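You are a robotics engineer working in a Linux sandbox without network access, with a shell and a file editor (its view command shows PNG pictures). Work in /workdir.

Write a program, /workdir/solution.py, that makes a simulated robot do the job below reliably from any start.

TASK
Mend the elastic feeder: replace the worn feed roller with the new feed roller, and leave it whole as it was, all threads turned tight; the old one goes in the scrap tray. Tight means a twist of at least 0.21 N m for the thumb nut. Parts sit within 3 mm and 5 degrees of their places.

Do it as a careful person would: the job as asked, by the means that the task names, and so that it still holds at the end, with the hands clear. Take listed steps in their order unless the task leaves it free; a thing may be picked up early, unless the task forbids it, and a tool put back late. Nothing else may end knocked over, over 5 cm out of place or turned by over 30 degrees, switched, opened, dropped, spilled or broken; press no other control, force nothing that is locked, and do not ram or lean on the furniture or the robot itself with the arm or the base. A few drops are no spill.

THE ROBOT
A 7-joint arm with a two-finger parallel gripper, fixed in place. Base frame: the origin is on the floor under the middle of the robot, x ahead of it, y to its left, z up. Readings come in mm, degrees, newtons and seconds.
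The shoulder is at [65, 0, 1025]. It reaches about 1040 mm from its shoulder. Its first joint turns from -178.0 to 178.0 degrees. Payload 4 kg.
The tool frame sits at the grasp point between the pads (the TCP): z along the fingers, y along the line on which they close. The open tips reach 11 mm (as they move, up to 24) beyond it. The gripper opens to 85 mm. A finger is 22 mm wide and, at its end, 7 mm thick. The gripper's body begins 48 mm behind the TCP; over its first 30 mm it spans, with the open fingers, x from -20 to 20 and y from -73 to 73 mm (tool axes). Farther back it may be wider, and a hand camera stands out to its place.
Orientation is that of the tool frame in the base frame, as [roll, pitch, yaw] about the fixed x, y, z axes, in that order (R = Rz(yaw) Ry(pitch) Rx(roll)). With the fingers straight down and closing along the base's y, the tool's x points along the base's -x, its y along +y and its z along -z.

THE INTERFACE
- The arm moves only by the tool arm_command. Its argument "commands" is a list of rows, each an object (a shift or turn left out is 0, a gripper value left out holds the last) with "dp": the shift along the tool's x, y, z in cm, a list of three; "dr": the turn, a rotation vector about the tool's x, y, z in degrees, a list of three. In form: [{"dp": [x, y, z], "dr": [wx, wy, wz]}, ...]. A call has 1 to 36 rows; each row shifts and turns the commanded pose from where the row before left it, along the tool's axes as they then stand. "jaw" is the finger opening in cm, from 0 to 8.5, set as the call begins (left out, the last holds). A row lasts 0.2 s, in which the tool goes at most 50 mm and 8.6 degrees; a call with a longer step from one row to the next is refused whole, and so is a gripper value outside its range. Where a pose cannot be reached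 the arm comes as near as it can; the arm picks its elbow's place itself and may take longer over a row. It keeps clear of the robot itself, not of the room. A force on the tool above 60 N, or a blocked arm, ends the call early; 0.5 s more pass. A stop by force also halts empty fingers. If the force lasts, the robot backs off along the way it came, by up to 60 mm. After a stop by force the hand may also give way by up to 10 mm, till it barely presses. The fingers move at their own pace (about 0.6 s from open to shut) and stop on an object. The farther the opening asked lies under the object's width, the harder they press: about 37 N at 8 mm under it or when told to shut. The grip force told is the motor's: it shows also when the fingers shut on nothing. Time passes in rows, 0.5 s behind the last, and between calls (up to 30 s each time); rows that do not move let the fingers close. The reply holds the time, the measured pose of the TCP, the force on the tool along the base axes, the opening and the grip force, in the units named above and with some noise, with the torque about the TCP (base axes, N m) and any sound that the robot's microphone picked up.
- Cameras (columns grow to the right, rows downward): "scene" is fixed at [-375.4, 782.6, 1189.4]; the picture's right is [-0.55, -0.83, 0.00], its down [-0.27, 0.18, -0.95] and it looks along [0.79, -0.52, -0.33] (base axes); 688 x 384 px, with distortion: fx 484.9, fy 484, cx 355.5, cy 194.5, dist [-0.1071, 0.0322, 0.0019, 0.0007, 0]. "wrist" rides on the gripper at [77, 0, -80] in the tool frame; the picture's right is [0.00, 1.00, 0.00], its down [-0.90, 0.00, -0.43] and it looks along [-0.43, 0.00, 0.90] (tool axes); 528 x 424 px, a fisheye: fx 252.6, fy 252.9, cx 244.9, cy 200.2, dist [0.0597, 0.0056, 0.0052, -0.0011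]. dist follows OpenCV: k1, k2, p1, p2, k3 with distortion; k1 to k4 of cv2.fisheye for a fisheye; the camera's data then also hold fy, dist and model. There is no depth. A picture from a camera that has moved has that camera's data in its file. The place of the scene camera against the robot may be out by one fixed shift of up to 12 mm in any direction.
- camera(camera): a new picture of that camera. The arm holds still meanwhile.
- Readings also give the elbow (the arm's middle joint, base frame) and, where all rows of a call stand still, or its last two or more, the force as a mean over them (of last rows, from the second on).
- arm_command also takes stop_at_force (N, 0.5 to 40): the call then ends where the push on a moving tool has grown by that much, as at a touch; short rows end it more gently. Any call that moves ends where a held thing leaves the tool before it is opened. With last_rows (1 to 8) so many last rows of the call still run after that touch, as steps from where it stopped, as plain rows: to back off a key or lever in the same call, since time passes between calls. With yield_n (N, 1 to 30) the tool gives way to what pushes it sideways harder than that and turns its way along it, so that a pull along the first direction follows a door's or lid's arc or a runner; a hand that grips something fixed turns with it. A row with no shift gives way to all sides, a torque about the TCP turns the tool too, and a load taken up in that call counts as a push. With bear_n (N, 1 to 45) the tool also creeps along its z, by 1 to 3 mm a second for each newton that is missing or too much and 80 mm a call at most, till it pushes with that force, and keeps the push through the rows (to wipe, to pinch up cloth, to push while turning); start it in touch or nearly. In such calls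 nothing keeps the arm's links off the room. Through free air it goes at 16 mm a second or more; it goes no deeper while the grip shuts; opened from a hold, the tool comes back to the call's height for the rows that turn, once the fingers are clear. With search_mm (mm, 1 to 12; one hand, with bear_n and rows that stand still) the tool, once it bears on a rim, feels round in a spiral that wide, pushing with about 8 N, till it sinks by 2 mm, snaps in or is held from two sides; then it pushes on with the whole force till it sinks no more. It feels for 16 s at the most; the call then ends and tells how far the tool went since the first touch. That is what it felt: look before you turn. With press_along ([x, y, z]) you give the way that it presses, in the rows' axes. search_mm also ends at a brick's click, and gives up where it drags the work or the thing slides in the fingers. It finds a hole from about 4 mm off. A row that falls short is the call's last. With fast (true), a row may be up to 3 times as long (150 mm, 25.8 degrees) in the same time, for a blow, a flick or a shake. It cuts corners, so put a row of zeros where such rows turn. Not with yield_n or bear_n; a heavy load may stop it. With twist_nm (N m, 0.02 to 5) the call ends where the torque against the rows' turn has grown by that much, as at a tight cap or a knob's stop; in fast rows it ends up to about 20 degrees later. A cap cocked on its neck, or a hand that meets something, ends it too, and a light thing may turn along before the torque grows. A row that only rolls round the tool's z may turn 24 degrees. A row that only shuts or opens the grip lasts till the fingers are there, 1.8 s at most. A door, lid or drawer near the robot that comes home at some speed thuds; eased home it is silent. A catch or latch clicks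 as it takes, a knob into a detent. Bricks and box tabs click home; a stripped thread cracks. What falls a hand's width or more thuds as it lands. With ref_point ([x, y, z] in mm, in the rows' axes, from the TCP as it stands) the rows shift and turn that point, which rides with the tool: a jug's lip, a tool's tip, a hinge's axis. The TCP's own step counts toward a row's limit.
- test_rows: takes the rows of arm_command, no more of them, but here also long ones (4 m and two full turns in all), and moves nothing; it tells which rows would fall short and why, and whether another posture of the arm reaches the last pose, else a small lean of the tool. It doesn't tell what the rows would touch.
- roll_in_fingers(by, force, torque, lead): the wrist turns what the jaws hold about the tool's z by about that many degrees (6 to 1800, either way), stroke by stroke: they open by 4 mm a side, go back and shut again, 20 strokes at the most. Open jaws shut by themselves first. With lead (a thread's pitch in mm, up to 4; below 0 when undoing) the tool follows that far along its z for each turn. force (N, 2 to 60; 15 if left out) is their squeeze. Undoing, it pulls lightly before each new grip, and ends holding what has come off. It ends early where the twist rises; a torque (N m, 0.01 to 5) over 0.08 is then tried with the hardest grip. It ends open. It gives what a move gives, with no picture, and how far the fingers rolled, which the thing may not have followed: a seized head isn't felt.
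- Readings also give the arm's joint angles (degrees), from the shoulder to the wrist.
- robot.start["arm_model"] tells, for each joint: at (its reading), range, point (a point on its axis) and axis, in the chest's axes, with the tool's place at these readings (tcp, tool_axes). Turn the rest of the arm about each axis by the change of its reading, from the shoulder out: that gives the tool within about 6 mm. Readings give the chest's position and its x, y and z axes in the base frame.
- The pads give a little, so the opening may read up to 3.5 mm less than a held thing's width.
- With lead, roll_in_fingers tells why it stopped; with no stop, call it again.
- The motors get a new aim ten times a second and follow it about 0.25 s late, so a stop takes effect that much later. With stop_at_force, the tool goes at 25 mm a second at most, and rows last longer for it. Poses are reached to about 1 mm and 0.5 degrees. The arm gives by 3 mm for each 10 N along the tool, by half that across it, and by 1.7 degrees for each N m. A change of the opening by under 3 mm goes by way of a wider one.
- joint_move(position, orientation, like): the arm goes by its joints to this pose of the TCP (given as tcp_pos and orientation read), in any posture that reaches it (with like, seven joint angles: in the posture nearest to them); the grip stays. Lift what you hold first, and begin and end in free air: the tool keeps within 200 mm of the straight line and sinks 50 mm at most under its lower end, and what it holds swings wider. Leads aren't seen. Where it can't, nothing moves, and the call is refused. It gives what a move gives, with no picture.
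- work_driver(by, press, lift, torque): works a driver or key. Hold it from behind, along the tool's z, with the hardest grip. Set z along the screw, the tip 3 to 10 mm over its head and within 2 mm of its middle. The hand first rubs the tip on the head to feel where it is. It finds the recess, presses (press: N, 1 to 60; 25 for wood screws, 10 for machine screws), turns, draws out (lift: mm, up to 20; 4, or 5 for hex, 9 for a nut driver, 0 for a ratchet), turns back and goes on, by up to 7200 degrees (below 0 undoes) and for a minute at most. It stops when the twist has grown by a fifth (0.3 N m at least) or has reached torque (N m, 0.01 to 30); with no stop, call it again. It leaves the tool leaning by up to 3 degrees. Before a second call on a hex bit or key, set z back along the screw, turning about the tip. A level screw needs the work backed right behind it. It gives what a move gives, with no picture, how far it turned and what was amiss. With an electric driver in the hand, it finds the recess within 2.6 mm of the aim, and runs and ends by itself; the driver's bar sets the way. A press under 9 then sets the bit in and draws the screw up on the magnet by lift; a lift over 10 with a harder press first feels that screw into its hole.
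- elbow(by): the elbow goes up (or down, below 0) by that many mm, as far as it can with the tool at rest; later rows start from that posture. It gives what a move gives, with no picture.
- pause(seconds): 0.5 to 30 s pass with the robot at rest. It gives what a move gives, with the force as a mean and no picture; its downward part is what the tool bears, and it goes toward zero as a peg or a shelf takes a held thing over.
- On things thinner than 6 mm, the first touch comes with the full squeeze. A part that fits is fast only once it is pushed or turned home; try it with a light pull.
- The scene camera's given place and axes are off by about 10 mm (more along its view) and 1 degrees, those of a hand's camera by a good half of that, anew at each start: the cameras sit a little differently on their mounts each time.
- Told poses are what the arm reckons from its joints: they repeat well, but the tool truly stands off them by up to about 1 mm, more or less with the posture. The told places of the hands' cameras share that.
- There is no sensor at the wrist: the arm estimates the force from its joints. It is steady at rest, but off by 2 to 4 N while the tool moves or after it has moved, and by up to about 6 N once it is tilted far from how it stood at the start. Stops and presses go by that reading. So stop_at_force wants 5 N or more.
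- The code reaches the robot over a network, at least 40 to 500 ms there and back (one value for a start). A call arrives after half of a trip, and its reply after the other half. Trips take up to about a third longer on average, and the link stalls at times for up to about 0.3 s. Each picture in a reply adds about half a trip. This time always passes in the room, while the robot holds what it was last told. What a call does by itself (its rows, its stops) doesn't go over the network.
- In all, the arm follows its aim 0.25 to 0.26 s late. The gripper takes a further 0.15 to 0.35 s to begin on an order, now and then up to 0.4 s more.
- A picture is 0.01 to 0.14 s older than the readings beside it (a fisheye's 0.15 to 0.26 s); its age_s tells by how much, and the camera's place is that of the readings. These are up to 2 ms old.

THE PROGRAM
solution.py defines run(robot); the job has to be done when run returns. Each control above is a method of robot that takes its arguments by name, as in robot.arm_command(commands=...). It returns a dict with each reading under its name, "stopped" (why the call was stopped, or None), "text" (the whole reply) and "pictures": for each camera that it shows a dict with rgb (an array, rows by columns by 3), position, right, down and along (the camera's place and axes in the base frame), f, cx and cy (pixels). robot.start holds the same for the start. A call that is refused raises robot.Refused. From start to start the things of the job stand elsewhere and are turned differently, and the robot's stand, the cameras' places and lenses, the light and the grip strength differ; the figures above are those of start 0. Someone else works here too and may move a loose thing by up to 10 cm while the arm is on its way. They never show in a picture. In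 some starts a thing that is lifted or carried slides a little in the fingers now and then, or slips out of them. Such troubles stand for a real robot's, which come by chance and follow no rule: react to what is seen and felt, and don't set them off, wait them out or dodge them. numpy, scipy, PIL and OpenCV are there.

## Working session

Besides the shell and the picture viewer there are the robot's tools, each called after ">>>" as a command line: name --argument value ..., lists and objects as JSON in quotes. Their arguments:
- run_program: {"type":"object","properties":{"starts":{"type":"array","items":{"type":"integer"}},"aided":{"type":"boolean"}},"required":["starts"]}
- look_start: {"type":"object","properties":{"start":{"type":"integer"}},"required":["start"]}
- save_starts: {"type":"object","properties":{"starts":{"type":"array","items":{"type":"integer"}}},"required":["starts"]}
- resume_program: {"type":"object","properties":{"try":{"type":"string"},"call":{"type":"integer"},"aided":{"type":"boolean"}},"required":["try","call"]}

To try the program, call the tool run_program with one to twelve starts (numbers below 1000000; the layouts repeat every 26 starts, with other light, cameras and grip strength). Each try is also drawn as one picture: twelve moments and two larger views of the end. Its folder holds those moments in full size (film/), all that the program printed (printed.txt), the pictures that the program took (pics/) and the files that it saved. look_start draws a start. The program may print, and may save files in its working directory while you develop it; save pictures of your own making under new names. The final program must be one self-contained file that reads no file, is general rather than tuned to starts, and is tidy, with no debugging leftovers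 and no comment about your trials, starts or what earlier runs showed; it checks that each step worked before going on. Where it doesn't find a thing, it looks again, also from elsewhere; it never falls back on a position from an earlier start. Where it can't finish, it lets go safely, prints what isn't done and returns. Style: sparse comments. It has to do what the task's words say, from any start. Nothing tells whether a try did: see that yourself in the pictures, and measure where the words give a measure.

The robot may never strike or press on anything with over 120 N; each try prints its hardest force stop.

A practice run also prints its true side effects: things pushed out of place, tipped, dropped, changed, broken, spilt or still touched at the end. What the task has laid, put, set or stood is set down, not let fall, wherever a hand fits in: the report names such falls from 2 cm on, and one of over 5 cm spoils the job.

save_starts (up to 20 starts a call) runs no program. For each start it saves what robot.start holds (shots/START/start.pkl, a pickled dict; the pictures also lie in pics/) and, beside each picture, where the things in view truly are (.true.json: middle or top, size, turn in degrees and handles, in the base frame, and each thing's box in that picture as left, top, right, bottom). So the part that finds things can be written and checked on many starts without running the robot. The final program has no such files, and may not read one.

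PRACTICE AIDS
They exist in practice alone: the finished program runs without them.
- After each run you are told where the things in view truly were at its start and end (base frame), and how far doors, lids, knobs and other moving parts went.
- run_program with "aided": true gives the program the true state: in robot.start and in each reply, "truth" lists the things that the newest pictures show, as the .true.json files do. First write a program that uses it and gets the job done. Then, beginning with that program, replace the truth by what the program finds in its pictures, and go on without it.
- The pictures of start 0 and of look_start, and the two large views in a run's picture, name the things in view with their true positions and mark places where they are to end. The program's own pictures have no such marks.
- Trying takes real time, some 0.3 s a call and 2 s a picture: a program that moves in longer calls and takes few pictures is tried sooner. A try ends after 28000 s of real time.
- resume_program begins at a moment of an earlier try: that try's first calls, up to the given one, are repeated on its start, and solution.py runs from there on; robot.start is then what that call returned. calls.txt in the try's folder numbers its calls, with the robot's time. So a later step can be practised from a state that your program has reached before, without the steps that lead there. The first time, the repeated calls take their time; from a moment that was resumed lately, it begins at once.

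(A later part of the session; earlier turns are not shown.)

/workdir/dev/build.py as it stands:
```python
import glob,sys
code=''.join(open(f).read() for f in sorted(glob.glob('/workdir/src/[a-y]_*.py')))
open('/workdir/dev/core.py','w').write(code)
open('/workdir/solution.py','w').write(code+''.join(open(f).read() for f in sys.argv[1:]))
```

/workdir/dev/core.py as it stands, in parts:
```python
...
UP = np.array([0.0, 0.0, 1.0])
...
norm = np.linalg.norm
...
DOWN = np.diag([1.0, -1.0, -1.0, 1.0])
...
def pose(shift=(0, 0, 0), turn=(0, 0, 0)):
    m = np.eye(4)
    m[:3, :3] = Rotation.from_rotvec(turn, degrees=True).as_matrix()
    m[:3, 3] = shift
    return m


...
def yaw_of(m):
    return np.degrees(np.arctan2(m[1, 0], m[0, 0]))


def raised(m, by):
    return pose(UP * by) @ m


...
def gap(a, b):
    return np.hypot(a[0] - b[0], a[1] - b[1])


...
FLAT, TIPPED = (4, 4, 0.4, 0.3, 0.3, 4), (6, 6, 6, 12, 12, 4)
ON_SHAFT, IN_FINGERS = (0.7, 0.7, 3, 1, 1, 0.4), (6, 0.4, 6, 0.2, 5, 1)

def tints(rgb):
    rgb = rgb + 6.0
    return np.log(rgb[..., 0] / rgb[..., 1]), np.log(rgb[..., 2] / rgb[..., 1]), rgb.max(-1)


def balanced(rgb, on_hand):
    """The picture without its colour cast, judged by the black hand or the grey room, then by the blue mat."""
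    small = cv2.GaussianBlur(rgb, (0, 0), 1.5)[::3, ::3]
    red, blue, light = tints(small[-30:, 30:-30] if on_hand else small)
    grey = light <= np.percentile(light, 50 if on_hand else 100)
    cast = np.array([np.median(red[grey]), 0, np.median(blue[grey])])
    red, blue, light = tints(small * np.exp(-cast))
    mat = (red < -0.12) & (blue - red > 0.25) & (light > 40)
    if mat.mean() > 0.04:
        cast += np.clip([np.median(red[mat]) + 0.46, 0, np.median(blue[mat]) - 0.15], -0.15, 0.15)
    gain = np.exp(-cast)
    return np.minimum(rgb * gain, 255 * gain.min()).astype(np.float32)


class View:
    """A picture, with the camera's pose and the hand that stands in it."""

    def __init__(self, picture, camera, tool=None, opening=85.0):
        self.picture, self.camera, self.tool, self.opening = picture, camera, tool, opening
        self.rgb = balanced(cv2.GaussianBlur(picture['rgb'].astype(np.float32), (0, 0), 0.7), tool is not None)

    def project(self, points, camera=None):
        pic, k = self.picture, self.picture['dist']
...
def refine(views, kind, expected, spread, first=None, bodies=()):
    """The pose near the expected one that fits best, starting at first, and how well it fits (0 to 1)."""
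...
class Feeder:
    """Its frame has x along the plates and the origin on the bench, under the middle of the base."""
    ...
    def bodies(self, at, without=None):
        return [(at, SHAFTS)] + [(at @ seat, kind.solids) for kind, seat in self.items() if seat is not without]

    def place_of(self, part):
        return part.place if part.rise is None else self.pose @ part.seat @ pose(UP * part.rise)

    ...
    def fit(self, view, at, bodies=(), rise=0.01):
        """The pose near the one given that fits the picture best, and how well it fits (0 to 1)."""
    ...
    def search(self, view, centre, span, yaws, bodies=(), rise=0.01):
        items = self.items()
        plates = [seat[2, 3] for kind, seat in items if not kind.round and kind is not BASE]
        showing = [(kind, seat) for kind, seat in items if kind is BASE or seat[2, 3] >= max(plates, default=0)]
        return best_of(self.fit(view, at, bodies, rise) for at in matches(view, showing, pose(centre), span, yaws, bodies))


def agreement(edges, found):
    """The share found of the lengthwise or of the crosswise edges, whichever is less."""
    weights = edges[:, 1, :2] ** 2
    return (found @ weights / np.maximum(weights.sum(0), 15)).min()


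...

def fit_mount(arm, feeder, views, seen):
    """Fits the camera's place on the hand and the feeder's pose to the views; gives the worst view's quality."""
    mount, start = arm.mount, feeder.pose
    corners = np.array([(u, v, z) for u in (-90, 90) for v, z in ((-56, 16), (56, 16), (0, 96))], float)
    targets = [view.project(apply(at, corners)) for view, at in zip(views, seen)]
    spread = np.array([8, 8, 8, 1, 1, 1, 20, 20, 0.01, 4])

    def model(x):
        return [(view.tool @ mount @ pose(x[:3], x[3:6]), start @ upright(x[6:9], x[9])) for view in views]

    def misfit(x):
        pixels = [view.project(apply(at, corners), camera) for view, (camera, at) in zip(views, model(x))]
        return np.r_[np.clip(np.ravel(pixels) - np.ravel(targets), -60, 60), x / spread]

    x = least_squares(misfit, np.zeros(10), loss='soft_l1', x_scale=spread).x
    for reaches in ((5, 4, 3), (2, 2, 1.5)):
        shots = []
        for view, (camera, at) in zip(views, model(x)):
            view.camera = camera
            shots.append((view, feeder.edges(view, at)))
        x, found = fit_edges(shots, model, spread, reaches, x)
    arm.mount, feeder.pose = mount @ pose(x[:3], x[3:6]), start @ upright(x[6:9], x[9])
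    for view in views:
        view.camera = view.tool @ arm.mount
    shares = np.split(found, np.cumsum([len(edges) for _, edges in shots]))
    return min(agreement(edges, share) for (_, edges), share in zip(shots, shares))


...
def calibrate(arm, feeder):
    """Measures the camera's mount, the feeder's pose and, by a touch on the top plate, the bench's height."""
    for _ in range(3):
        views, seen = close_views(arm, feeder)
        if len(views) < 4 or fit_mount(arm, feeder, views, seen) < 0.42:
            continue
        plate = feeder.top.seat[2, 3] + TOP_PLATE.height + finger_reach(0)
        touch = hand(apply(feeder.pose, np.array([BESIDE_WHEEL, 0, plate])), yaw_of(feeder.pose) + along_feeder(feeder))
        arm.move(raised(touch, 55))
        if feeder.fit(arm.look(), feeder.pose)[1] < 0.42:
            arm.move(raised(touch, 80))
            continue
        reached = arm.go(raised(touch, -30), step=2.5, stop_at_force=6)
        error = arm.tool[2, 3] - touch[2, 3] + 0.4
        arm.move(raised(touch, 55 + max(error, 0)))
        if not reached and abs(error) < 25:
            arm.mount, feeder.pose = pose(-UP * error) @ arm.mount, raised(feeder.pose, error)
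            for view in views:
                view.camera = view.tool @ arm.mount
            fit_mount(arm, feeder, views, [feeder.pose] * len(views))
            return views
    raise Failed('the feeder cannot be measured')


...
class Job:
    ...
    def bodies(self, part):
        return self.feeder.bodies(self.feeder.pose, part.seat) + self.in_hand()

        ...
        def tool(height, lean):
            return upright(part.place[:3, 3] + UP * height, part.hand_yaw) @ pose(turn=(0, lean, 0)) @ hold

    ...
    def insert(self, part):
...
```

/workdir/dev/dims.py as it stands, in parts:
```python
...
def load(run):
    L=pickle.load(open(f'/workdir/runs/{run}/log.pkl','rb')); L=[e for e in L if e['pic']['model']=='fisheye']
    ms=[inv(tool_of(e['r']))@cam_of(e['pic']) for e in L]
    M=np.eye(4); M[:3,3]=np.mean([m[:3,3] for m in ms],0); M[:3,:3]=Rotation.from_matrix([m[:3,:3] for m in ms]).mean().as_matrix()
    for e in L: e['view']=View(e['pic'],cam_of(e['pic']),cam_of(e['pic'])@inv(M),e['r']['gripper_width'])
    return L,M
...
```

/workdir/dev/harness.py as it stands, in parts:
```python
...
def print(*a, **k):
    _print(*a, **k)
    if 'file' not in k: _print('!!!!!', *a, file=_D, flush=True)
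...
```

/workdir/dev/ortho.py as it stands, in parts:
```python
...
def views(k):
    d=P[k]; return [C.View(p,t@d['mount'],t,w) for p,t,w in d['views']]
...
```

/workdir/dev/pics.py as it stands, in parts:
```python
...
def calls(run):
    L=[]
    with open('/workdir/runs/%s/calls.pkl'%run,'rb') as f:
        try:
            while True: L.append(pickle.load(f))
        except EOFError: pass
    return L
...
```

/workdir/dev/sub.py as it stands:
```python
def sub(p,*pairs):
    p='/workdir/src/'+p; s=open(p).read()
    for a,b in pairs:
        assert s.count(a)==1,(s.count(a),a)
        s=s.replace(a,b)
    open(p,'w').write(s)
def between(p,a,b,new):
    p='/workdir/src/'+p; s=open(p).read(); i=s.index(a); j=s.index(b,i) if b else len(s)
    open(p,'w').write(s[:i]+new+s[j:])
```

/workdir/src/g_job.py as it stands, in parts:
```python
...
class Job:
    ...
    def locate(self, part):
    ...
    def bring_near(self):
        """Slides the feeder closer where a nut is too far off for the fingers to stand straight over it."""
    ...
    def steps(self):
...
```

View /workdir/dev/m.png

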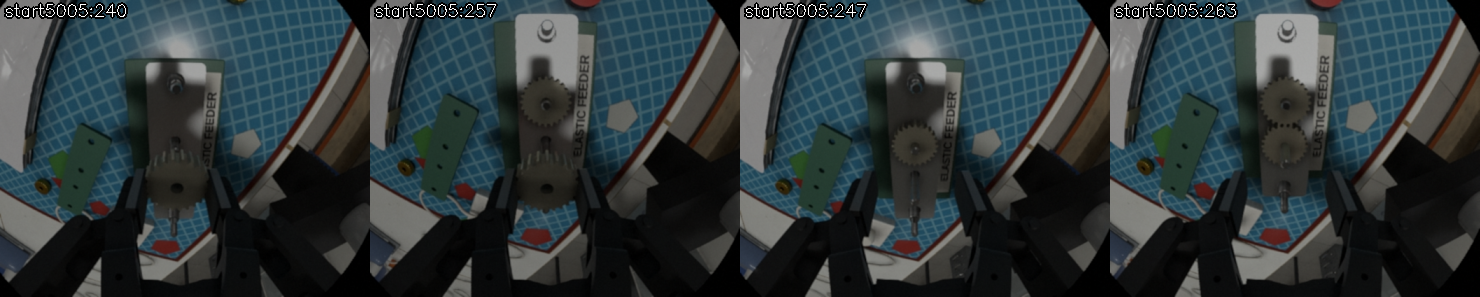

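```bash
cd /workdir; python - <<'E'
import sys; sys.path.insert(0,'dev')
from sub import *
between('b_vision.py','def balanced(rgb, on_hand):','class View:','''def balanced(rgb, on_hand):
    """The picture without colour cast or gloom, judged by the black hand or the grey room, then by the blue mat."""
    small = cv2.GaussianBlur(rgb, (0, 0), 1.5)[::3, ::3]
    red, blue, light = tints(small[-30:, 30:-30] if on_hand else small)
    grey = light <= np.percentile(light, 50 if on_hand else 100)
    gain = np.exp([-np.median(red[grey]), 0, -np.median(blue[grey])])
    red, blue, light = tints(small * gain)
    mat = (red < -0.12) & (blue - red > 0.25) & (light > 40)
    if mat.mean() > 0.04:
        gain /= np.exp(np.clip([np.median(red[mat]) + 0.46, 0, np.median(blue[mat]) - 0.15], -0.15, 0.15))
        gain *= np.clip(MAT_LIGHT / np.percentile(light[mat], 70), 1, 1.8)
    return np.minimum(rgb * gain, 255 * gain.min()).astype(np.float32)


''')
sub('b_vision.py',("\n\n\ndef tints","\nMAT_LIGHT = 170.0\n\n\ndef tints"))
E
python dev/build.py; cd dev; cat > t_gain.py <<'E'
import sys,pickle,numpy as np,core
from core import *
from pics import calls
for run in sys.argv[1:]:
    L=[e for e in calls(run) if e['name']=='camera' and e['state'] and e['state']['feeder'] is not None and 'vantages' in e['who']]
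    for ML in (1,170):
        core.MAT_LIGHT=ML; tq=[];gq=[];rq=[]
        for e in L:
            st=e['state']; f=Feeder(); f.pose=st['feeder']
            for p,(r,pl) in zip(f.parts,st['parts']): p.rise,p.place=r,pl
            v=View(e['reply']['pictures']['wrist'],st['tool']@st['mount'],st['tool'],st['width']); b=[]
            if st['held'] is not None and st['held'] is not False:
                k=f.parts[st['held']].kind; u=v.tool@pose(UP*k.depth)@DOWN; b=[(u,k.solids)]; gq.append(refine([v],k,u,IN_FINGERS)[1])
            else:
                c=[p for p in f.parts if p.rise is not None or p.place is not None]
                p=min(c,key=lambda p:norm(f.place_of(p)[:3,3]-st['tool'][:3,3]))
                if gap(f.place_of(p)[:3,3],st['tool'][:3,3])<10: rq.append(refine([v],p.kind,f.place_of(p),FLAT,bodies=f.bodies(f.pose,p.seat))[1])
            if gap(f.pose[:3,3],st['tool'][:3,3])<120: tq.append(f.fit(v,f.pose,b)[1])
        print(run,ML,'track',np.sort(tq)[:3].round(2),'%.2f'%np.mean(tq),'grasp',np.sort(gq)[:4].round(2),'%.2f'%np.mean(gq),'rec',np.sort(rq)[:4].round(2),'%.2f'%np.mean(rq))
E
python t_gain.py 062_start5005 062_start5081 062_start5128 062_start96
```

```text
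062_start5005 1 track [0.41 0.53 0.54] 0.60 grasp [0.27 0.3  0.36 0.59] 0.52 rec [0.31 0.48 0.48 0.49] 0.58
062_start5005 170 track [0.45 0.58 0.59] 0.65 grasp [0.57 0.61 0.65 0.66] 0.66 rec [0.38 0.5  0.53 0.58] 0.64
062_start5081 1 track [0.49 0.51 0.53] 0.61 grasp [0.59 0.65 0.65 0.67] 0.67 rec [0.41 0.49 0.51 0.54] 0.66
062_start5081 170 track [0.49 0.51 0.53] 0.61 grasp [0.59 0.65 0.65 0.67] 0.67 rec [0.41 0.49 0.51 0.54] 0.66
062_start5128 1 track [0.41 0.46 0.46] 0.57 grasp [0.54 0.57 0.6  0.63] 0.64 rec [0.41 0.5  0.5  0.52] 0.65
062_start5128 170 track [0.41 0.46 0.46] 0.57 grasp [0.54 0.57 0.61 0.63] 0.64 rec [0.41 0.5  0.5  0.52] 0.65
062_start96 1 track [0.49 0.54 0.57] 0.64 grasp [0.53 0.61 0.63 0.66] 0.66 rec [0.36 0.38 0.54 0.56] 0.69
062_start96 170 track [0.49 0.54 0.57] 0.64 grasp [0.53 0.62 0.63 0.66] 0.66 rec [0.36 0.38 0.54 0.56] 0.69
```

```bash
cd /workdir; python dev/build.py dev/harness.py
```

```text
(no output)
```

>>> run_program --starts '[5039,5118,5015,5016,5082,5073]' --aided true

```text
start 5039: the program ran to its end; ended at 933 s after 342 calls; force stops 0; side effects: none; picture: runs/063_start5039/film.png
truly, at the start (base frame, mm): elastic feeder base middle [672.0, -57.0, 754.0], turned -111.0 degrees; feed roller middle [494.0, -135.0, 719.0], turned 114.0 degrees; pinch roller middle [664.0, -76.0, 735.0], turned -111.0 degrees; bearing plate middle [672.0, -57.0, 758.0], turned -111.0 degrees; gear middle [679.0, -37.0, 768.0], turned -111.0 degrees; gear middle [664.0, -76.0, 768.0], turned -103.0 degrees; top plate middle [672.0, -57.0, 781.0], turned -111.0 degrees; hand wheel middle [679.0, -37.0, 794.0], turned -111.0 degrees; thumb nut middle [699.0, 16.0, 792.0], turned -111.0 degrees; thumb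 nut middle [644.0, -129.0, 792.0], turned -111.0 degrees; worn feed roller middle [679.0, -37.0, 735.0], turned -111.0 degrees; scrap top [424.0, -297.0, 708.0], turned -135.0 degrees; scrap tray middle [424.0, -297.0, 720.0], turned -135.0 degrees
truly, at the end (base frame, mm): elastic feeder base middle [672.0, -57.0, 754.0], turned -111.0 degrees; feed roller middle [679.0, -37.0, 735.0], turned -156.0 degrees; pinch roller middle [664.0, -76.0, 735.0], turned -111.0 degrees; bearing plate middle [671.0, -56.0, 758.0], turned -111.0 degrees; gear middle [679.0, -37.0, 768.0], turned -111.0 degrees; gear middle [664.0, -75.0, 768.0], turned -89.0 degrees; top plate middle [672.0, -56.0, 781.0], turned -111.0 degrees; hand wheel middle [679.0, -37.0, 794.0], turned -111.0 degrees; thumb nut middle [699.0, 16.0, 792.0], turned -17.0 degrees; thumb nut middle [644.0, -129.0, 792.0], turned -60.0 degrees; worn feed roller middle [425.0, -298.0, 723.0], turned 144.0 degrees; scrap top [424.0, -297.0, 708.0], turned -135.0 degrees; poly mailer middle [939.0, -190.0, 734.0], its own corners [[881.0, -424.0, 733.0], [1176.0, -154.0, 735.0], [997.0, 44.0, 733.0], [702.0, -225.0, 733.0]], 100% lying open; banded mailer bundle middle [940.0, -191.0, 718.0], turned 41.0 degrees; iron plug middle [891.0, 226.0, 725.0], turned 45.0 degrees; scrap tray middle [424.0, -297.0, 720.0], turned -135.0 degrees
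The feeder is mended.

start 5118: the program ran to its end; ended at 1024 s after 372 calls; force stops 0; side effects: none; picture: runs/063_start5118/film.png
truly, at the start (base frame, mm): elastic feeder base middle [177.0, -660.0, 754.0], turned -178.0 degrees; feed roller middle [-11.0, -426.0, 719.0], turned -131.0 degrees; pinch roller middle [156.0, -661.0, 735.0], turned -178.0 degrees; bearing plate middle [177.0, -660.0, 758.0], turned -178.0 degrees; top plate middle [177.0, -660.0, 781.0], turned -178.0 degrees; hand wheel middle [197.0, -660.0, 794.0], turned -178.0 degrees; thumb nut middle [255.0, -658.0, 792.0], turned -178.0 degrees; thumb nut middle [99.0, -663.0, 792.0], turned -178.0 degrees; worn feed roller middle [197.0, -660.0, 735.0], turned -178.0 degrees; scrap top [-9.0, -582.0, 708.0], turned -93.0 degrees; scrap tray middle [-9.0, -582.0, 720.0], turned -93.0 degrees
truly, at the end (base frame, mm): elastic feeder base middle [177.0, -661.0, 754.0], turned -178.0 degrees; feed roller middle [197.0, -659.0, 735.0], turned -56.0 degrees; pinch roller middle [156.0, -661.0, 735.0], turned -178.0 degrees; bearing plate middle [177.0, -661.0, 758.0], turned -178.0 degrees; top plate middle [177.0, -661.0, 781.0], turned -178.0 degrees; hand wheel middle [197.0, -660.0, 794.0], turned -178.0 degrees; thumb nut middle [255.0, -658.0, 792.0], turned -56.0 degrees; thumb nut middle [99.0, -663.0, 792.0], turned -61.0 degrees; worn feed roller middle [-9.0, -582.0, 723.0], turned 77.0 degrees; scrap top [-9.0, -582.0, 708.0], turned -93.0 degrees; scrap tray middle [-9.0, -582.0, 720.0], turned -93.0 degrees; poly mailer middle [280.0, -898.0, 734.0], its own corners [[73.0, -1022.0, 733.0], [473.0, -1041.0, 735.0], [487.0, -774.0, 733.0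], [87.0, -755.0, 733.0]], 100% lying open; banded mailer bundle middle [280.0, -900.0, 718.0], turned -4.0 degrees; iron plug middle [540.0, -570.0, 725.0], turned 0.0 degrees
The feeder is mended.

start 5015: the program ran to its end; ended at 948 s after 344 calls; force stops 0; side effects: none; picture: runs/063_start5015/film.png
truly, at the start (base frame, mm): elastic feeder base middle [657.0, 1.0, 754.0], turned -98.0 degrees; feed roller middle [454.0, -198.0, 719.0], turned -129.0 degrees; pinch roller middle [654.0, -19.0, 735.0], turned -98.0 degrees; bearing plate middle [657.0, 1.0, 758.0], turned -98.0 degrees; gear middle [659.0, 21.0, 768.0], turned -98.0 degrees; gear middle [654.0, -19.0, 768.0], turned -91.0 degrees; top plate middle [657.0, 1.0, 781.0], turned -98.0 degrees; hand wheel middle [659.0, 21.0, 794.0], turned -98.0 degrees; thumb nut middle [668.0, 78.0, 792.0], turned -98.0 degrees; thumb nut middle [645.0, -76.0, 792.0], turned -98.0 degrees; worn feed roller middle [659.0, 21.0, 735.0], turned -98.0 degrees; scrap top [353.0, -368.0, 708.0], turned -135.0 degrees
truly, at the end (base frame, mm): elastic feeder base middle [656.0, 1.0, 754.0], turned -98.0 degrees; feed roller middle [659.0, 21.0, 735.0], turned 4.0 degrees; pinch roller middle [653.0, -19.0, 735.0], turned -98.0 degrees; bearing plate middle [656.0, 1.0, 758.0], turned -98.0 degrees; top plate middle [656.0, 1.0, 781.0], turned -98.0 degrees; hand wheel middle [659.0, 21.0, 794.0], turned -98.0 degrees; thumb nut middle [668.0, 78.0, 792.0], turned 7.0 degrees; thumb nut middle [645.0, -76.0, 792.0], turned -2.0 degrees; worn feed roller middle [354.0, -367.0, 723.0], turned 127.0 degrees; scrap top [353.0, -368.0, 708.0], turned -135.0 degrees; iron plug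 middle [820.0, 155.0, 725.0], turned 45.0 degrees; poly mailer middle [868.0, -260.0, 734.0], its own corners [[810.0, -494.0, 733.0], [1105.0, -225.0, 735.0], [926.0, -26.0, 733.0], [631.0, -296.0, 733.0]], 100% lying open; banded mailer bundle middle [870.0, -262.0, 718.0], turned 41.0 degrees
The feeder is mended.

start 5016: the program ran to its end; ended at 956 s after 353 calls; force stops 0; side effects: none; picture: runs/063_start5016/film.png
truly, at the start (base frame, mm): elastic feeder base middle [661.0, -145.0, 754.0], turned -172.0 degrees; feed roller middle [460.0, -182.0, 719.0], turned -105.0 degrees; pinch roller middle [640.0, -148.0, 735.0], turned -172.0 degrees; bearing plate middle [661.0, -145.0, 758.0], turned -172.0 degrees; top plate middle [661.0, -145.0, 781.0], turned -172.0 degrees; hand wheel middle [681.0, -142.0, 794.0], turned -172.0 degrees; thumb nut middle [738.0, -134.0, 792.0], turned -172.0 degrees; thumb nut middle [583.0, -156.0, 792.0], turned -172.0 degrees; worn feed roller middle [681.0, -142.0, 735.0], turned -172.0 degrees; scrap top [438.0, -342.0, 708.0], turned -63.0 degrees
truly, at the end (base frame, mm): elastic feeder base middle [661.0, -145.0, 754.0], turned -172.0 degrees; feed roller middle [681.0, -142.0, 735.0], turned -74.0 degrees; pinch roller middle [640.0, -148.0, 735.0], turned -172.0 degrees; bearing plate middle [661.0, -145.0, 758.0], turned -172.0 degrees; top plate middle [661.0, -146.0, 781.0], turned -172.0 degrees; hand wheel middle [681.0, -142.0, 794.0], turned -171.0 degrees; thumb nut middle [738.0, -134.0, 792.0], turned -126.0 degrees; thumb nut middle [583.0, -157.0, 792.0], turned -144.0 degrees; worn feed roller middle [438.0, -341.0, 723.0], turned 143.0 degrees; scrap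 top [438.0, -342.0, 708.0], turned -63.0 degrees; poly mailer middle [904.0, -296.0, 734.0], its own corners [[845.0, -530.0, 733.0], [1141.0, -261.0, 735.0], [962.0, -62.0, 733.0], [666.0, -331.0, 733.0]], 100% lying open; banded mailer bundle middle [905.0, -297.0, 718.0], turned 41.0 degrees; iron plug middle [856.0, 120.0, 725.0], turned 45.0 degrees; scrap tray middle [438.0, -342.0, 720.0], turned -63.0 degrees
The feeder is mended.

start 5082: the program ran to its end; ended at 87 s after 44 calls; force stops 0; side effects: none; picture: runs/063_start5082/film.png
truly, at the start (base frame, mm): elastic feeder base middle [697.0, 228.0, 754.0], turned -84.0 degrees; feed roller middle [720.0, 22.0, 719.0], turned -40.0 degrees; pinch roller middle [700.0, 208.0, 735.0], turned -84.0 degrees; bearing plate middle [697.0, 228.0, 758.0], turned -84.0 degrees; top plate middle [697.0, 228.0, 781.0], turned -84.0 degrees; hand wheel middle [695.0, 249.0, 794.0], turned -84.0 degrees; thumb nut middle [689.0, 306.0, 792.0], turned -84.0 degrees; thumb nut middle [706.0, 151.0, 792.0], turned -84.0 degrees; worn feed roller middle [695.0, 249.0, 735.0], turned -84.0 degrees; scrap top [710.0, -160.0, 708.0], turned -90.0 degrees
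truly, at the end (base frame, mm): elastic feeder base middle [697.0, 228.0, 754.0], turned -84.0 degrees; feed roller middle [720.0, 22.0, 719.0], turned -40.0 degrees; pinch roller middle [700.0, 208.0, 735.0], turned -84.0 degrees; bearing plate middle [697.0, 228.0, 758.0], turned -84.0 degrees; top plate middle [697.0, 228.0, 781.0], turned -84.0 degrees; hand wheel middle [695.0, 249.0, 794.0], turned -84.0 degrees; thumb nut middle [689.0, 306.0, 792.0], turned -84.0 degrees; thumb nut middle [706.0, 151.0, 792.0], turned -84.0 degrees; worn feed roller middle [695.0, 249.0, 735.0], turned -84.0 degrees; scrap top [710.0, -160.0, 708.0], turned -90.0 degrees; poly mailer middle [998.0, 280.0, 734.0], its own corners [[1122.0, 73.0, 733.0], [1141.0, 473.0, 735.0], [874.0, 487.0, 733.0], [855.0, 87.0, 733.0]], 100% lying open; iron plug middle [670.0, 540.0, 725.0], turned 90.0 degrees; banded mailer bundle middle [1000.0, 280.0, 718.0], turned 86.0 degrees
Stopped: the feeder cannot be measured. Not done: find the feeder, the new roller and the tray; take off the hand wheel; take off the thumb nut; take off the thumb nut; take off the top plate; take off the gear; take off the gear; take off the bearing plate; put the worn roller in the tray; fit the new feed roller; fit the bearing plate; fit the gear; fit the gear; fit the top plate; fit the thumb nut; fit the thumb nut; fit the hand wheel; put the feeder back in its place

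start 5073: the program ran to its end; ended at 960 s after 348 calls; force stops 0; side effects: none; picture: runs/063_start5073/film.png
truly, at the start (base frame, mm): elastic feeder base middle [369.0, 474.0, 754.0], turned 10.0 degrees; feed roller middle [443.0, 323.0, 719.0], turned 25.0 degrees; pinch roller middle [389.0, 477.0, 735.0], turned 10.0 degrees; bearing plate middle [369.0, 474.0, 758.0], turned 10.0 degrees; gear middle [349.0, 470.0, 768.0], turned 10.0 degrees; top plate middle [369.0, 474.0, 781.0], turned 10.0 degrees; hand wheel middle [349.0, 470.0, 794.0], turned 10.0 degrees; thumb nut middle [292.0, 460.0, 792.0], turned 10.0 degrees; thumb nut middle [446.0, 487.0, 792.0], turned 10.0 degrees; worn feed roller middle [349.0, 470.0, 735.0], turned 10.0 degrees; scrap top [595.0, 280.0, 708.0], turned -120.0 degrees; iron plug middle [163.0, 643.0, 725.0], turned 135.0 degrees
truly, at the end (base frame, mm): elastic feeder base middle [369.0, 474.0, 754.0], turned 10.0 degrees; feed roller middle [349.0, 470.0, 735.0], turned -5.0 degrees; pinch roller middle [389.0, 477.0, 735.0], turned 10.0 degrees; bearing plate middle [369.0, 474.0, 758.0], turned 11.0 degrees; top plate middle [369.0, 473.0, 781.0], turned 10.0 degrees; hand wheel middle [349.0, 470.0, 794.0], turned 10.0 degrees; thumb nut middle [292.0, 460.0, 792.0], turned -3.0 degrees; thumb nut middle [446.0, 487.0, 792.0], turned -2.0 degrees; worn feed roller middle [596.0, 281.0, 723.0], turned 25.0 degrees; scrap top [595.0, 280.0, 708.0], turned -120.0 degrees; iron plug middle [163.0, 643.0, 725.0], turned 135.0 degrees; poly mailer middle [578.0, 692.0, 734.0], its own corners [[812.0, 633.0, 733.0], [543.0, 929.0, 735.0], [344.0, 750.0, 733.0], [614.0, 454.0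, 733.0]], 100% lying open; scrap tray middle [595.0, 280.0, 720.0], turned -120.0 degrees; banded mailer bundle middle [580.0, 693.0, 718.0], turned 131.0 degrees
The feeder is mended.
```

```bash
cd /workdir; cut -c1-200 runs/063_start5082/dbg.txt | grep -v "^ *[0-9]* pic" | head -60;  grep " pic" runs/063_start5082/dbg.txt | awk '{print $1}' | tr '\n' ','
```

```text
===== find the feeder, the new roller and the tray real 0
  1 1 prepare/jaws n=1 jaw=0.0 [447.5, 106.6, 1095.1] [-180.0, 0.0, 180.0] F [0.1, 0.0, 0.0] w 0.0 j7 146   
     # mat_azimuth 10 
  2 10 find_feeder/survey/swing  [365.8, 258.3, 1025.0] [-180.0, -14.0, 40.2] F [1.1, -1.4, 1.8] w 0.0 j7 -2   
  3 11 survey/swing/move n=3 [365.9, 258.3, 1025.0] [180.0, -14.0, 40.3] F [1.0, -1.2, 1.6] w 0.0 j7 -2   
  5 14 find_feeder/survey/swing  [453.8, 71.4, 1025.0] [179.9, -14.1, 10.1] F [1.6, -2.1, 3.8] w 0.0 j7 -1   
  6 16 survey/swing/move n=3 [454.4, 70.4, 1024.8] [179.9, -14.1, 10.1] F [1.7, 0.3, 3.6] w 0.0 j7 -1   
  8 18 find_feeder/survey/swing  [436.2, -135.5, 1024.5] [-179.9, -14.1, -19.8] F [1.2, -2.5, 3.7] w 0.0 j7 -2   
  9 20 survey/swing/move n=3 [436.2, -135.4, 1024.5] [-179.9, -14.1, -19.8] F [0.6, -2.1, 2.9] w 0.0 j7 -2   
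     # sight_feeder q0.00 None 
     # sight_feeder q0.00 None 
     # sight_feeder q0.73 [701.2 229.6 715.4] (5s)
 11 30 calibrate/close_views/move n=16 [701.3, 230.1, 1025.1] [176.4, -0.9, 97.1] F [2.0, -3.3, 2.5] w 0.0 j7 73   
 12 31 calibrate/close_views/move n=6 [706.4, 189.9, 945.2] [180.0, 0.0, 97.0] F [-0.8, -2.2, 1.6] w 0.0 j7 72   
 14 35 calibrate/close_views/move n=12 [700.1, 232.9, 882.2] [-179.8, -0.1, 21.9] F [0.8, -0.4, -0.2] w 0.0 j7 -6   
 16 39 calibrate/close_views/move n=12 [635.7, 198.7, 907.8] [179.8, 0.1, 96.8] F [0.9, -1.9, 2.8] w 0.0 j7 59   
 18 41 calibrate/close_views/move n=7 [771.1, 222.0, 907.7] [172.0, -1.3, 97.1] F [0.7, -1.5, 1.1] w 0.0 j7 74   
 20 45 calibrate/close_views/move n=13 [697.9, 231.1, 883.2] [-180.0, 0.1, 171.5] F [1.2, -1.0, 1.3] w 0.0 j7 138   
     # fit_mount q0.25 mount [ 71.8  -3.1 -80. ] feeder [697.6 228.3 717.1] -83.6 true [697.0, 228.0, 754.0] err [ 0.6  0.3 13.6] yaw -84.0/-83.6 tilt 0 
 22 49 calibrate/close_views/move n=10 [697.5, 228.5, 1024.5] [176.5, -0.8, 96.4] F [2.1, -1.5, 1.0] w 0.0 j7 71   
 23 51 calibrate/close_views/move n=6 [702.0, 188.6, 947.6] [-179.8, -0.1, 96.6] F [2.1, -0.6, 1.5] w 0.0 j7 70   
 25 54 calibrate/close_views/move n=12 [697.9, 227.7, 882.1] [-179.9, 0.0, 21.4] F [1.5, -1.2, 1.0] w 0.0 j7 -8   
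 27 58 calibrate/close_views/move n=12 [630.1, 200.7, 906.7] [-180.0, 0.0, 96.4] F [0.9, -2.4, 0.9] w 0.0 j7 56   
 29 61 calibrate/close_views/move n=7 [769.1, 216.3, 907.2] [173.3, -1.2, 96.4] F [0.7, -1.1, 3.7] w 0.0 j7 74   
 31 65 calibrate/close_views/move n=13 [696.4, 226.8, 882.7] [179.8, 0.0, 171.2] F [1.4, -0.5, 1.1] w 0.0 j7 136   
     # fit_mount q0.26 mount [ 72.2  -2.3 -80. ] feeder [697.7 228.3 717.2] -84.0 true [697.0, 228.0, 754.0] err [ 0.7  0.3 13.7] yaw -84.0/-84.0 tilt 0 
 33 68 calibrate/close_views/move n=10 [698.0, 228.0, 1024.9] [176.5, -0.7, 96.0] F [2.1, -1.9, 2.5] w 0.0 j7 71   
 34 70 calibrate/close_views/move n=6 [702.0, 188.4, 946.9] [-180.0, -0.1, 96.1] F [0.5, -2.0, 1.4] w 0.0 j7 69   
 36 74 calibrate/close_views/move n=12 [697.9, 228.3, 882.3] [179.9, 0.0, 21.0] F [1.9, -0.5, 3.1] w 0.0 j7 -9   
 38 78 calibrate/close_views/move n=12 [630.1, 200.8, 908.0] [-179.9, 0.1, 96.0] F [1.4, -1.6, 1.7] w 0.0 j7 55   
 40 80 calibrate/close_views/move n=7 [769.7, 215.0, 907.2] [172.9, -1.3, 96.1] F [0.5, -2.3, 3.7] w 0.0 j7 73   
 42 84 calibrate/close_views/move n=13 [696.6, 227.7, 882.9] [179.7, 0.0, 170.6] F [0.4, 0.0, 1.7] w 0.0 j7 135   
     # fit_mount q0.33 mount [ 72.   -2.9 -79.9] feeder [697.7 228.2 717.1] -83.9 true [697.0, 228.0, 754.0] err [ 0.7  0.2 13.6] yaw -84.0/-83.9 tilt 0 
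!!!!! Stopped: the feeder cannot be measured. Not done: find the feeder, the new roller and the tray; take off the hand wheel; take off the thumb nut; take off the thumb nut; take off the top plate; t
 44 86 withdraw n=3 jaw=8.5 [696.4, 228.0, 965.5] [179.8, 0.1, 171.0] F [1.1, -2.3, 3.0] w 84.8 j7 142   
4,7,10,13,15,17,19,21,24,26,28,30,32,35,37,39,41,43,
```

```bash
cd /workdir; python - <<'E'
import sys; sys.path.insert(0,'dev')
from sub import *
sub('f_setup.py',("def fit_mount(arm, feeder, views, seen):","def fit_mount(arm, feeder, views, seen, rise=0.01):"),
 ("20, 20, 0.01, 4]","20, 20, rise, 4]"),
 ("gives the worst view's quality.","gives the middle view's quality."),
 ("return min(agreement(edges, share) for (_, edges), share in zip(shots, shares))","return np.median([agreement(edges, share) for (_, edges), share in zip(shots, shares)])"),
 ("fit_mount(arm, feeder, views, seen) < 0.42","fit_mount(arm, feeder, views, seen, rise=15) < 0.42"))
E
python dev/build.py; cd dev; cat > t_mount.py <<'E'
import sys,pickle,numpy as np,core,glob
from core import *
np.set_printoptions(precision=1,suppress=True,linewidth=200)
class A: pass
for r in sorted(glob.glob('/workdir/runs/06[23]*/calls.pkl')+glob.glob('/workdir/runs/054*/calls.pkl')):
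    with open(r,'rb') as f: L=[pickle.load(f) for _ in range(34)]
    C=[e for e in L if e['name']=='camera' and 'close_views' in e['who']][:5]
    t=[t for t in C[0]['reply']['truth'] if t['name']=='elastic feeder base'][0]; true=np.array(t['centre'])-UP*50
    out=[]
    for rise in (0.01,15):
        arm=A(); arm.mount=C[0]['state']['mount']; f=Feeder(); f.pose=C[0]['state']['feeder']; views=[];seen=[]
        for e in C:
            v=View(e['reply']['pictures']['wrist'],e['state']['tool']@arm.mount,e['state']['tool'],0)
            f.pose,q=f.search(v,f.pose[:3,3],30,yaw_of(f.pose)+np.arange(-6,7,2),rise=10); views.append(v); seen.append(f.pose)
        q=fit_mount(arm,f,views,seen,rise); e1=f.pose[:3,3]-true; err=-e1[2]
        arm.mount,f.pose=pose(-UP*err)@arm.mount,raised(f.pose,err)
        for v in views: v.camera=v.tool@arm.mount
        q2=fit_mount(arm,f,views,[f.pose]*5)
        out.append('q%.2f %s -> q%.2f %s min %.2f'%(q,e1,q2,arm.mount[:3,3],min(f.fit(v,f.pose)[1] for v in views)))
    print(r[14:-10],' | '.join(out))
E
python t_mount.py
```

```text
054_start91 q0.72 [  0.2   0.2 -10.5] -> q0.72 [ 79.2   3.3 -90.3] min 0.66 | q0.72 [  0.2   0.2 -10.6] -> q0.72 [ 79.2   3.3 -90.3] min 0.66
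054_start92 q0.69 [-0.2  0.8  0.1] -> q0.69 [ 72.5  -2.2 -80. ] min 0.63 | q0.69 [-0.2  0.8  1. ] -> q0.69 [ 72.5  -2.2 -80. ] min 0.63
054_start93 q0.75 [-0.4  0.8 -5. ] -> q0.75 [ 80.2   3.3 -84.4] min 0.64 | q0.75 [-0.4  0.8 -4.3] -> q0.75 [ 80.2   3.3 -84.4] min 0.64
054_start94 q0.63 [-0.2  0.1 -1.4] -> q0.63 [ 75.1  -0.5 -81.3] min 0.56 | q0.63 [-0.3  0.1 -0.4] -> q0.63 [ 75.1  -0.5 -81.3] min 0.55
054_start96 q0.68 [-0.6  0.7  0.6] -> q0.67 [ 70.4   4.9 -79. ] min 0.64 | q0.68 [-0.6  0.7  1.5] -> q0.68 [ 70.4   4.9 -79. ] min 0.64
054_start98 q0.64 [ 0.6 -0.   8.6] -> q0.64 [ 76.3  -1.8 -71.1] min 0.59 | q0.64 [ 0.6 -0.   9.3] -> q0.65 [ 76.3  -1.8 -71.2] min 0.59
062_start5001 q0.70 [-0.3 -0.3 12.7] -> q0.70 [ 74.8   2.7 -67. ] min 0.65 | q0.69 [-0.3 -0.3 12.6] -> q0.70 [ 74.8   2.7 -67. ] min 0.65
062_start5005 q0.63 [0.7 0.9 5.6] -> q0.64 [ 76.   -3.5 -74.2] min 0.60 | q0.63 [0.7 0.9 4.1] -> q0.64 [ 76.   -3.5 -74.2] min 0.60
062_start5034 q0.67 [-0.2 -0.   0.6] -> q0.66 [ 73.2  -1.  -79.1] min 0.59 | q0.67 [-0.2 -0.   1.3] -> q0.67 [ 73.2  -1.  -79.1] min 0.59
062_start5081 q0.66 [-0.4 -0.1 -1.3] -> q0.66 [ 77.2  -0.2 -81.3] min 0.62 | q0.66 [-0.4 -0.1 -0.9] -> q0.66 [ 77.2  -0.2 -81.3] min 0.62
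062_start5128 q0.61 [ 0.4 -0.7 -1.8] -> q0.61 [ 73.   -2.7 -81.1] min 0.51 | q0.61 [ 0.4 -0.7  0.1] -> q0.61 [ 73.   -2.7 -81.1] min 0.51
062_start96 q0.68 [-0.6  0.7  0.7] -> q0.69 [ 70.1   4.8 -79.1] min 0.64 | q0.68 [-0.6  0.7  0.3] -> q0.69 [ 70.1   4.9 -79.1] min 0.64
063_start5015 q0.63 [-0.   1.  -4.2] -> q0.63 [ 85.4  -3.7 -83.7] min 0.62 | q0.63 [-0.  1. -4.] -> q0.63 [ 85.4  -3.7 -83.7] min 0.62
063_start5016 q0.68 [-0.6  0.4 -5.2] -> q0.67 [ 75.7   4.3 -84.5] min 0.63 | q0.67 [-0.6  0.4 -6.1] -> q0.67 [ 75.7   4.3 -84.5] min 0.63
063_start5039 q0.70 [-0.1  1.1  7. ] -> q0.70 [ 72.4   1.  -73.2] min 0.64 | q0.70 [-0.1  1.1  5.9] -> q0.71 [ 72.4   1.  -73.2] min 0.64
063_start5073 q0.69 [-0.6 -0.2 -6.7] -> q0.70 [ 72.3  -1.6 -86.8] min 0.66 | q0.69 [-0.6 -0.2 -6.4] -> q0.70 [ 72.3  -1.6 -86.8] min 0.66
063_start5082 q0.68 [ 0.6  0.3 13.1] -> q0.68 [ 71.9  -2.8 -66.9] min 0.64 | q0.68 [0.6 0.2 0.1] -> q0.68 [ 71.9  -2.8 -66.9] min 0.64
063_start5118 q0.74 [  0.7   0.1 -10.8] -> q0.74 [ 78.3   0.1 -90.5] min 0.65 | q0.74 [0.6 0.1 1.5] -> q0.74 [ 78.3   0.1 -90.5] min 0.66
```

```bash
cd /workdir; cat > dev/x_prep.py <<'E'
def EDIT(job, steps):
    def check():
        for p in (job.tray, job.feeder.new): job.locate(p)
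        job.bring_near(); job.locate(job.feeder.wheel)
    return steps[:1] + [('check', check)]
E
python dev/build.py dev/harness.py dev/x_prep.py
```

```text
(no output)
```

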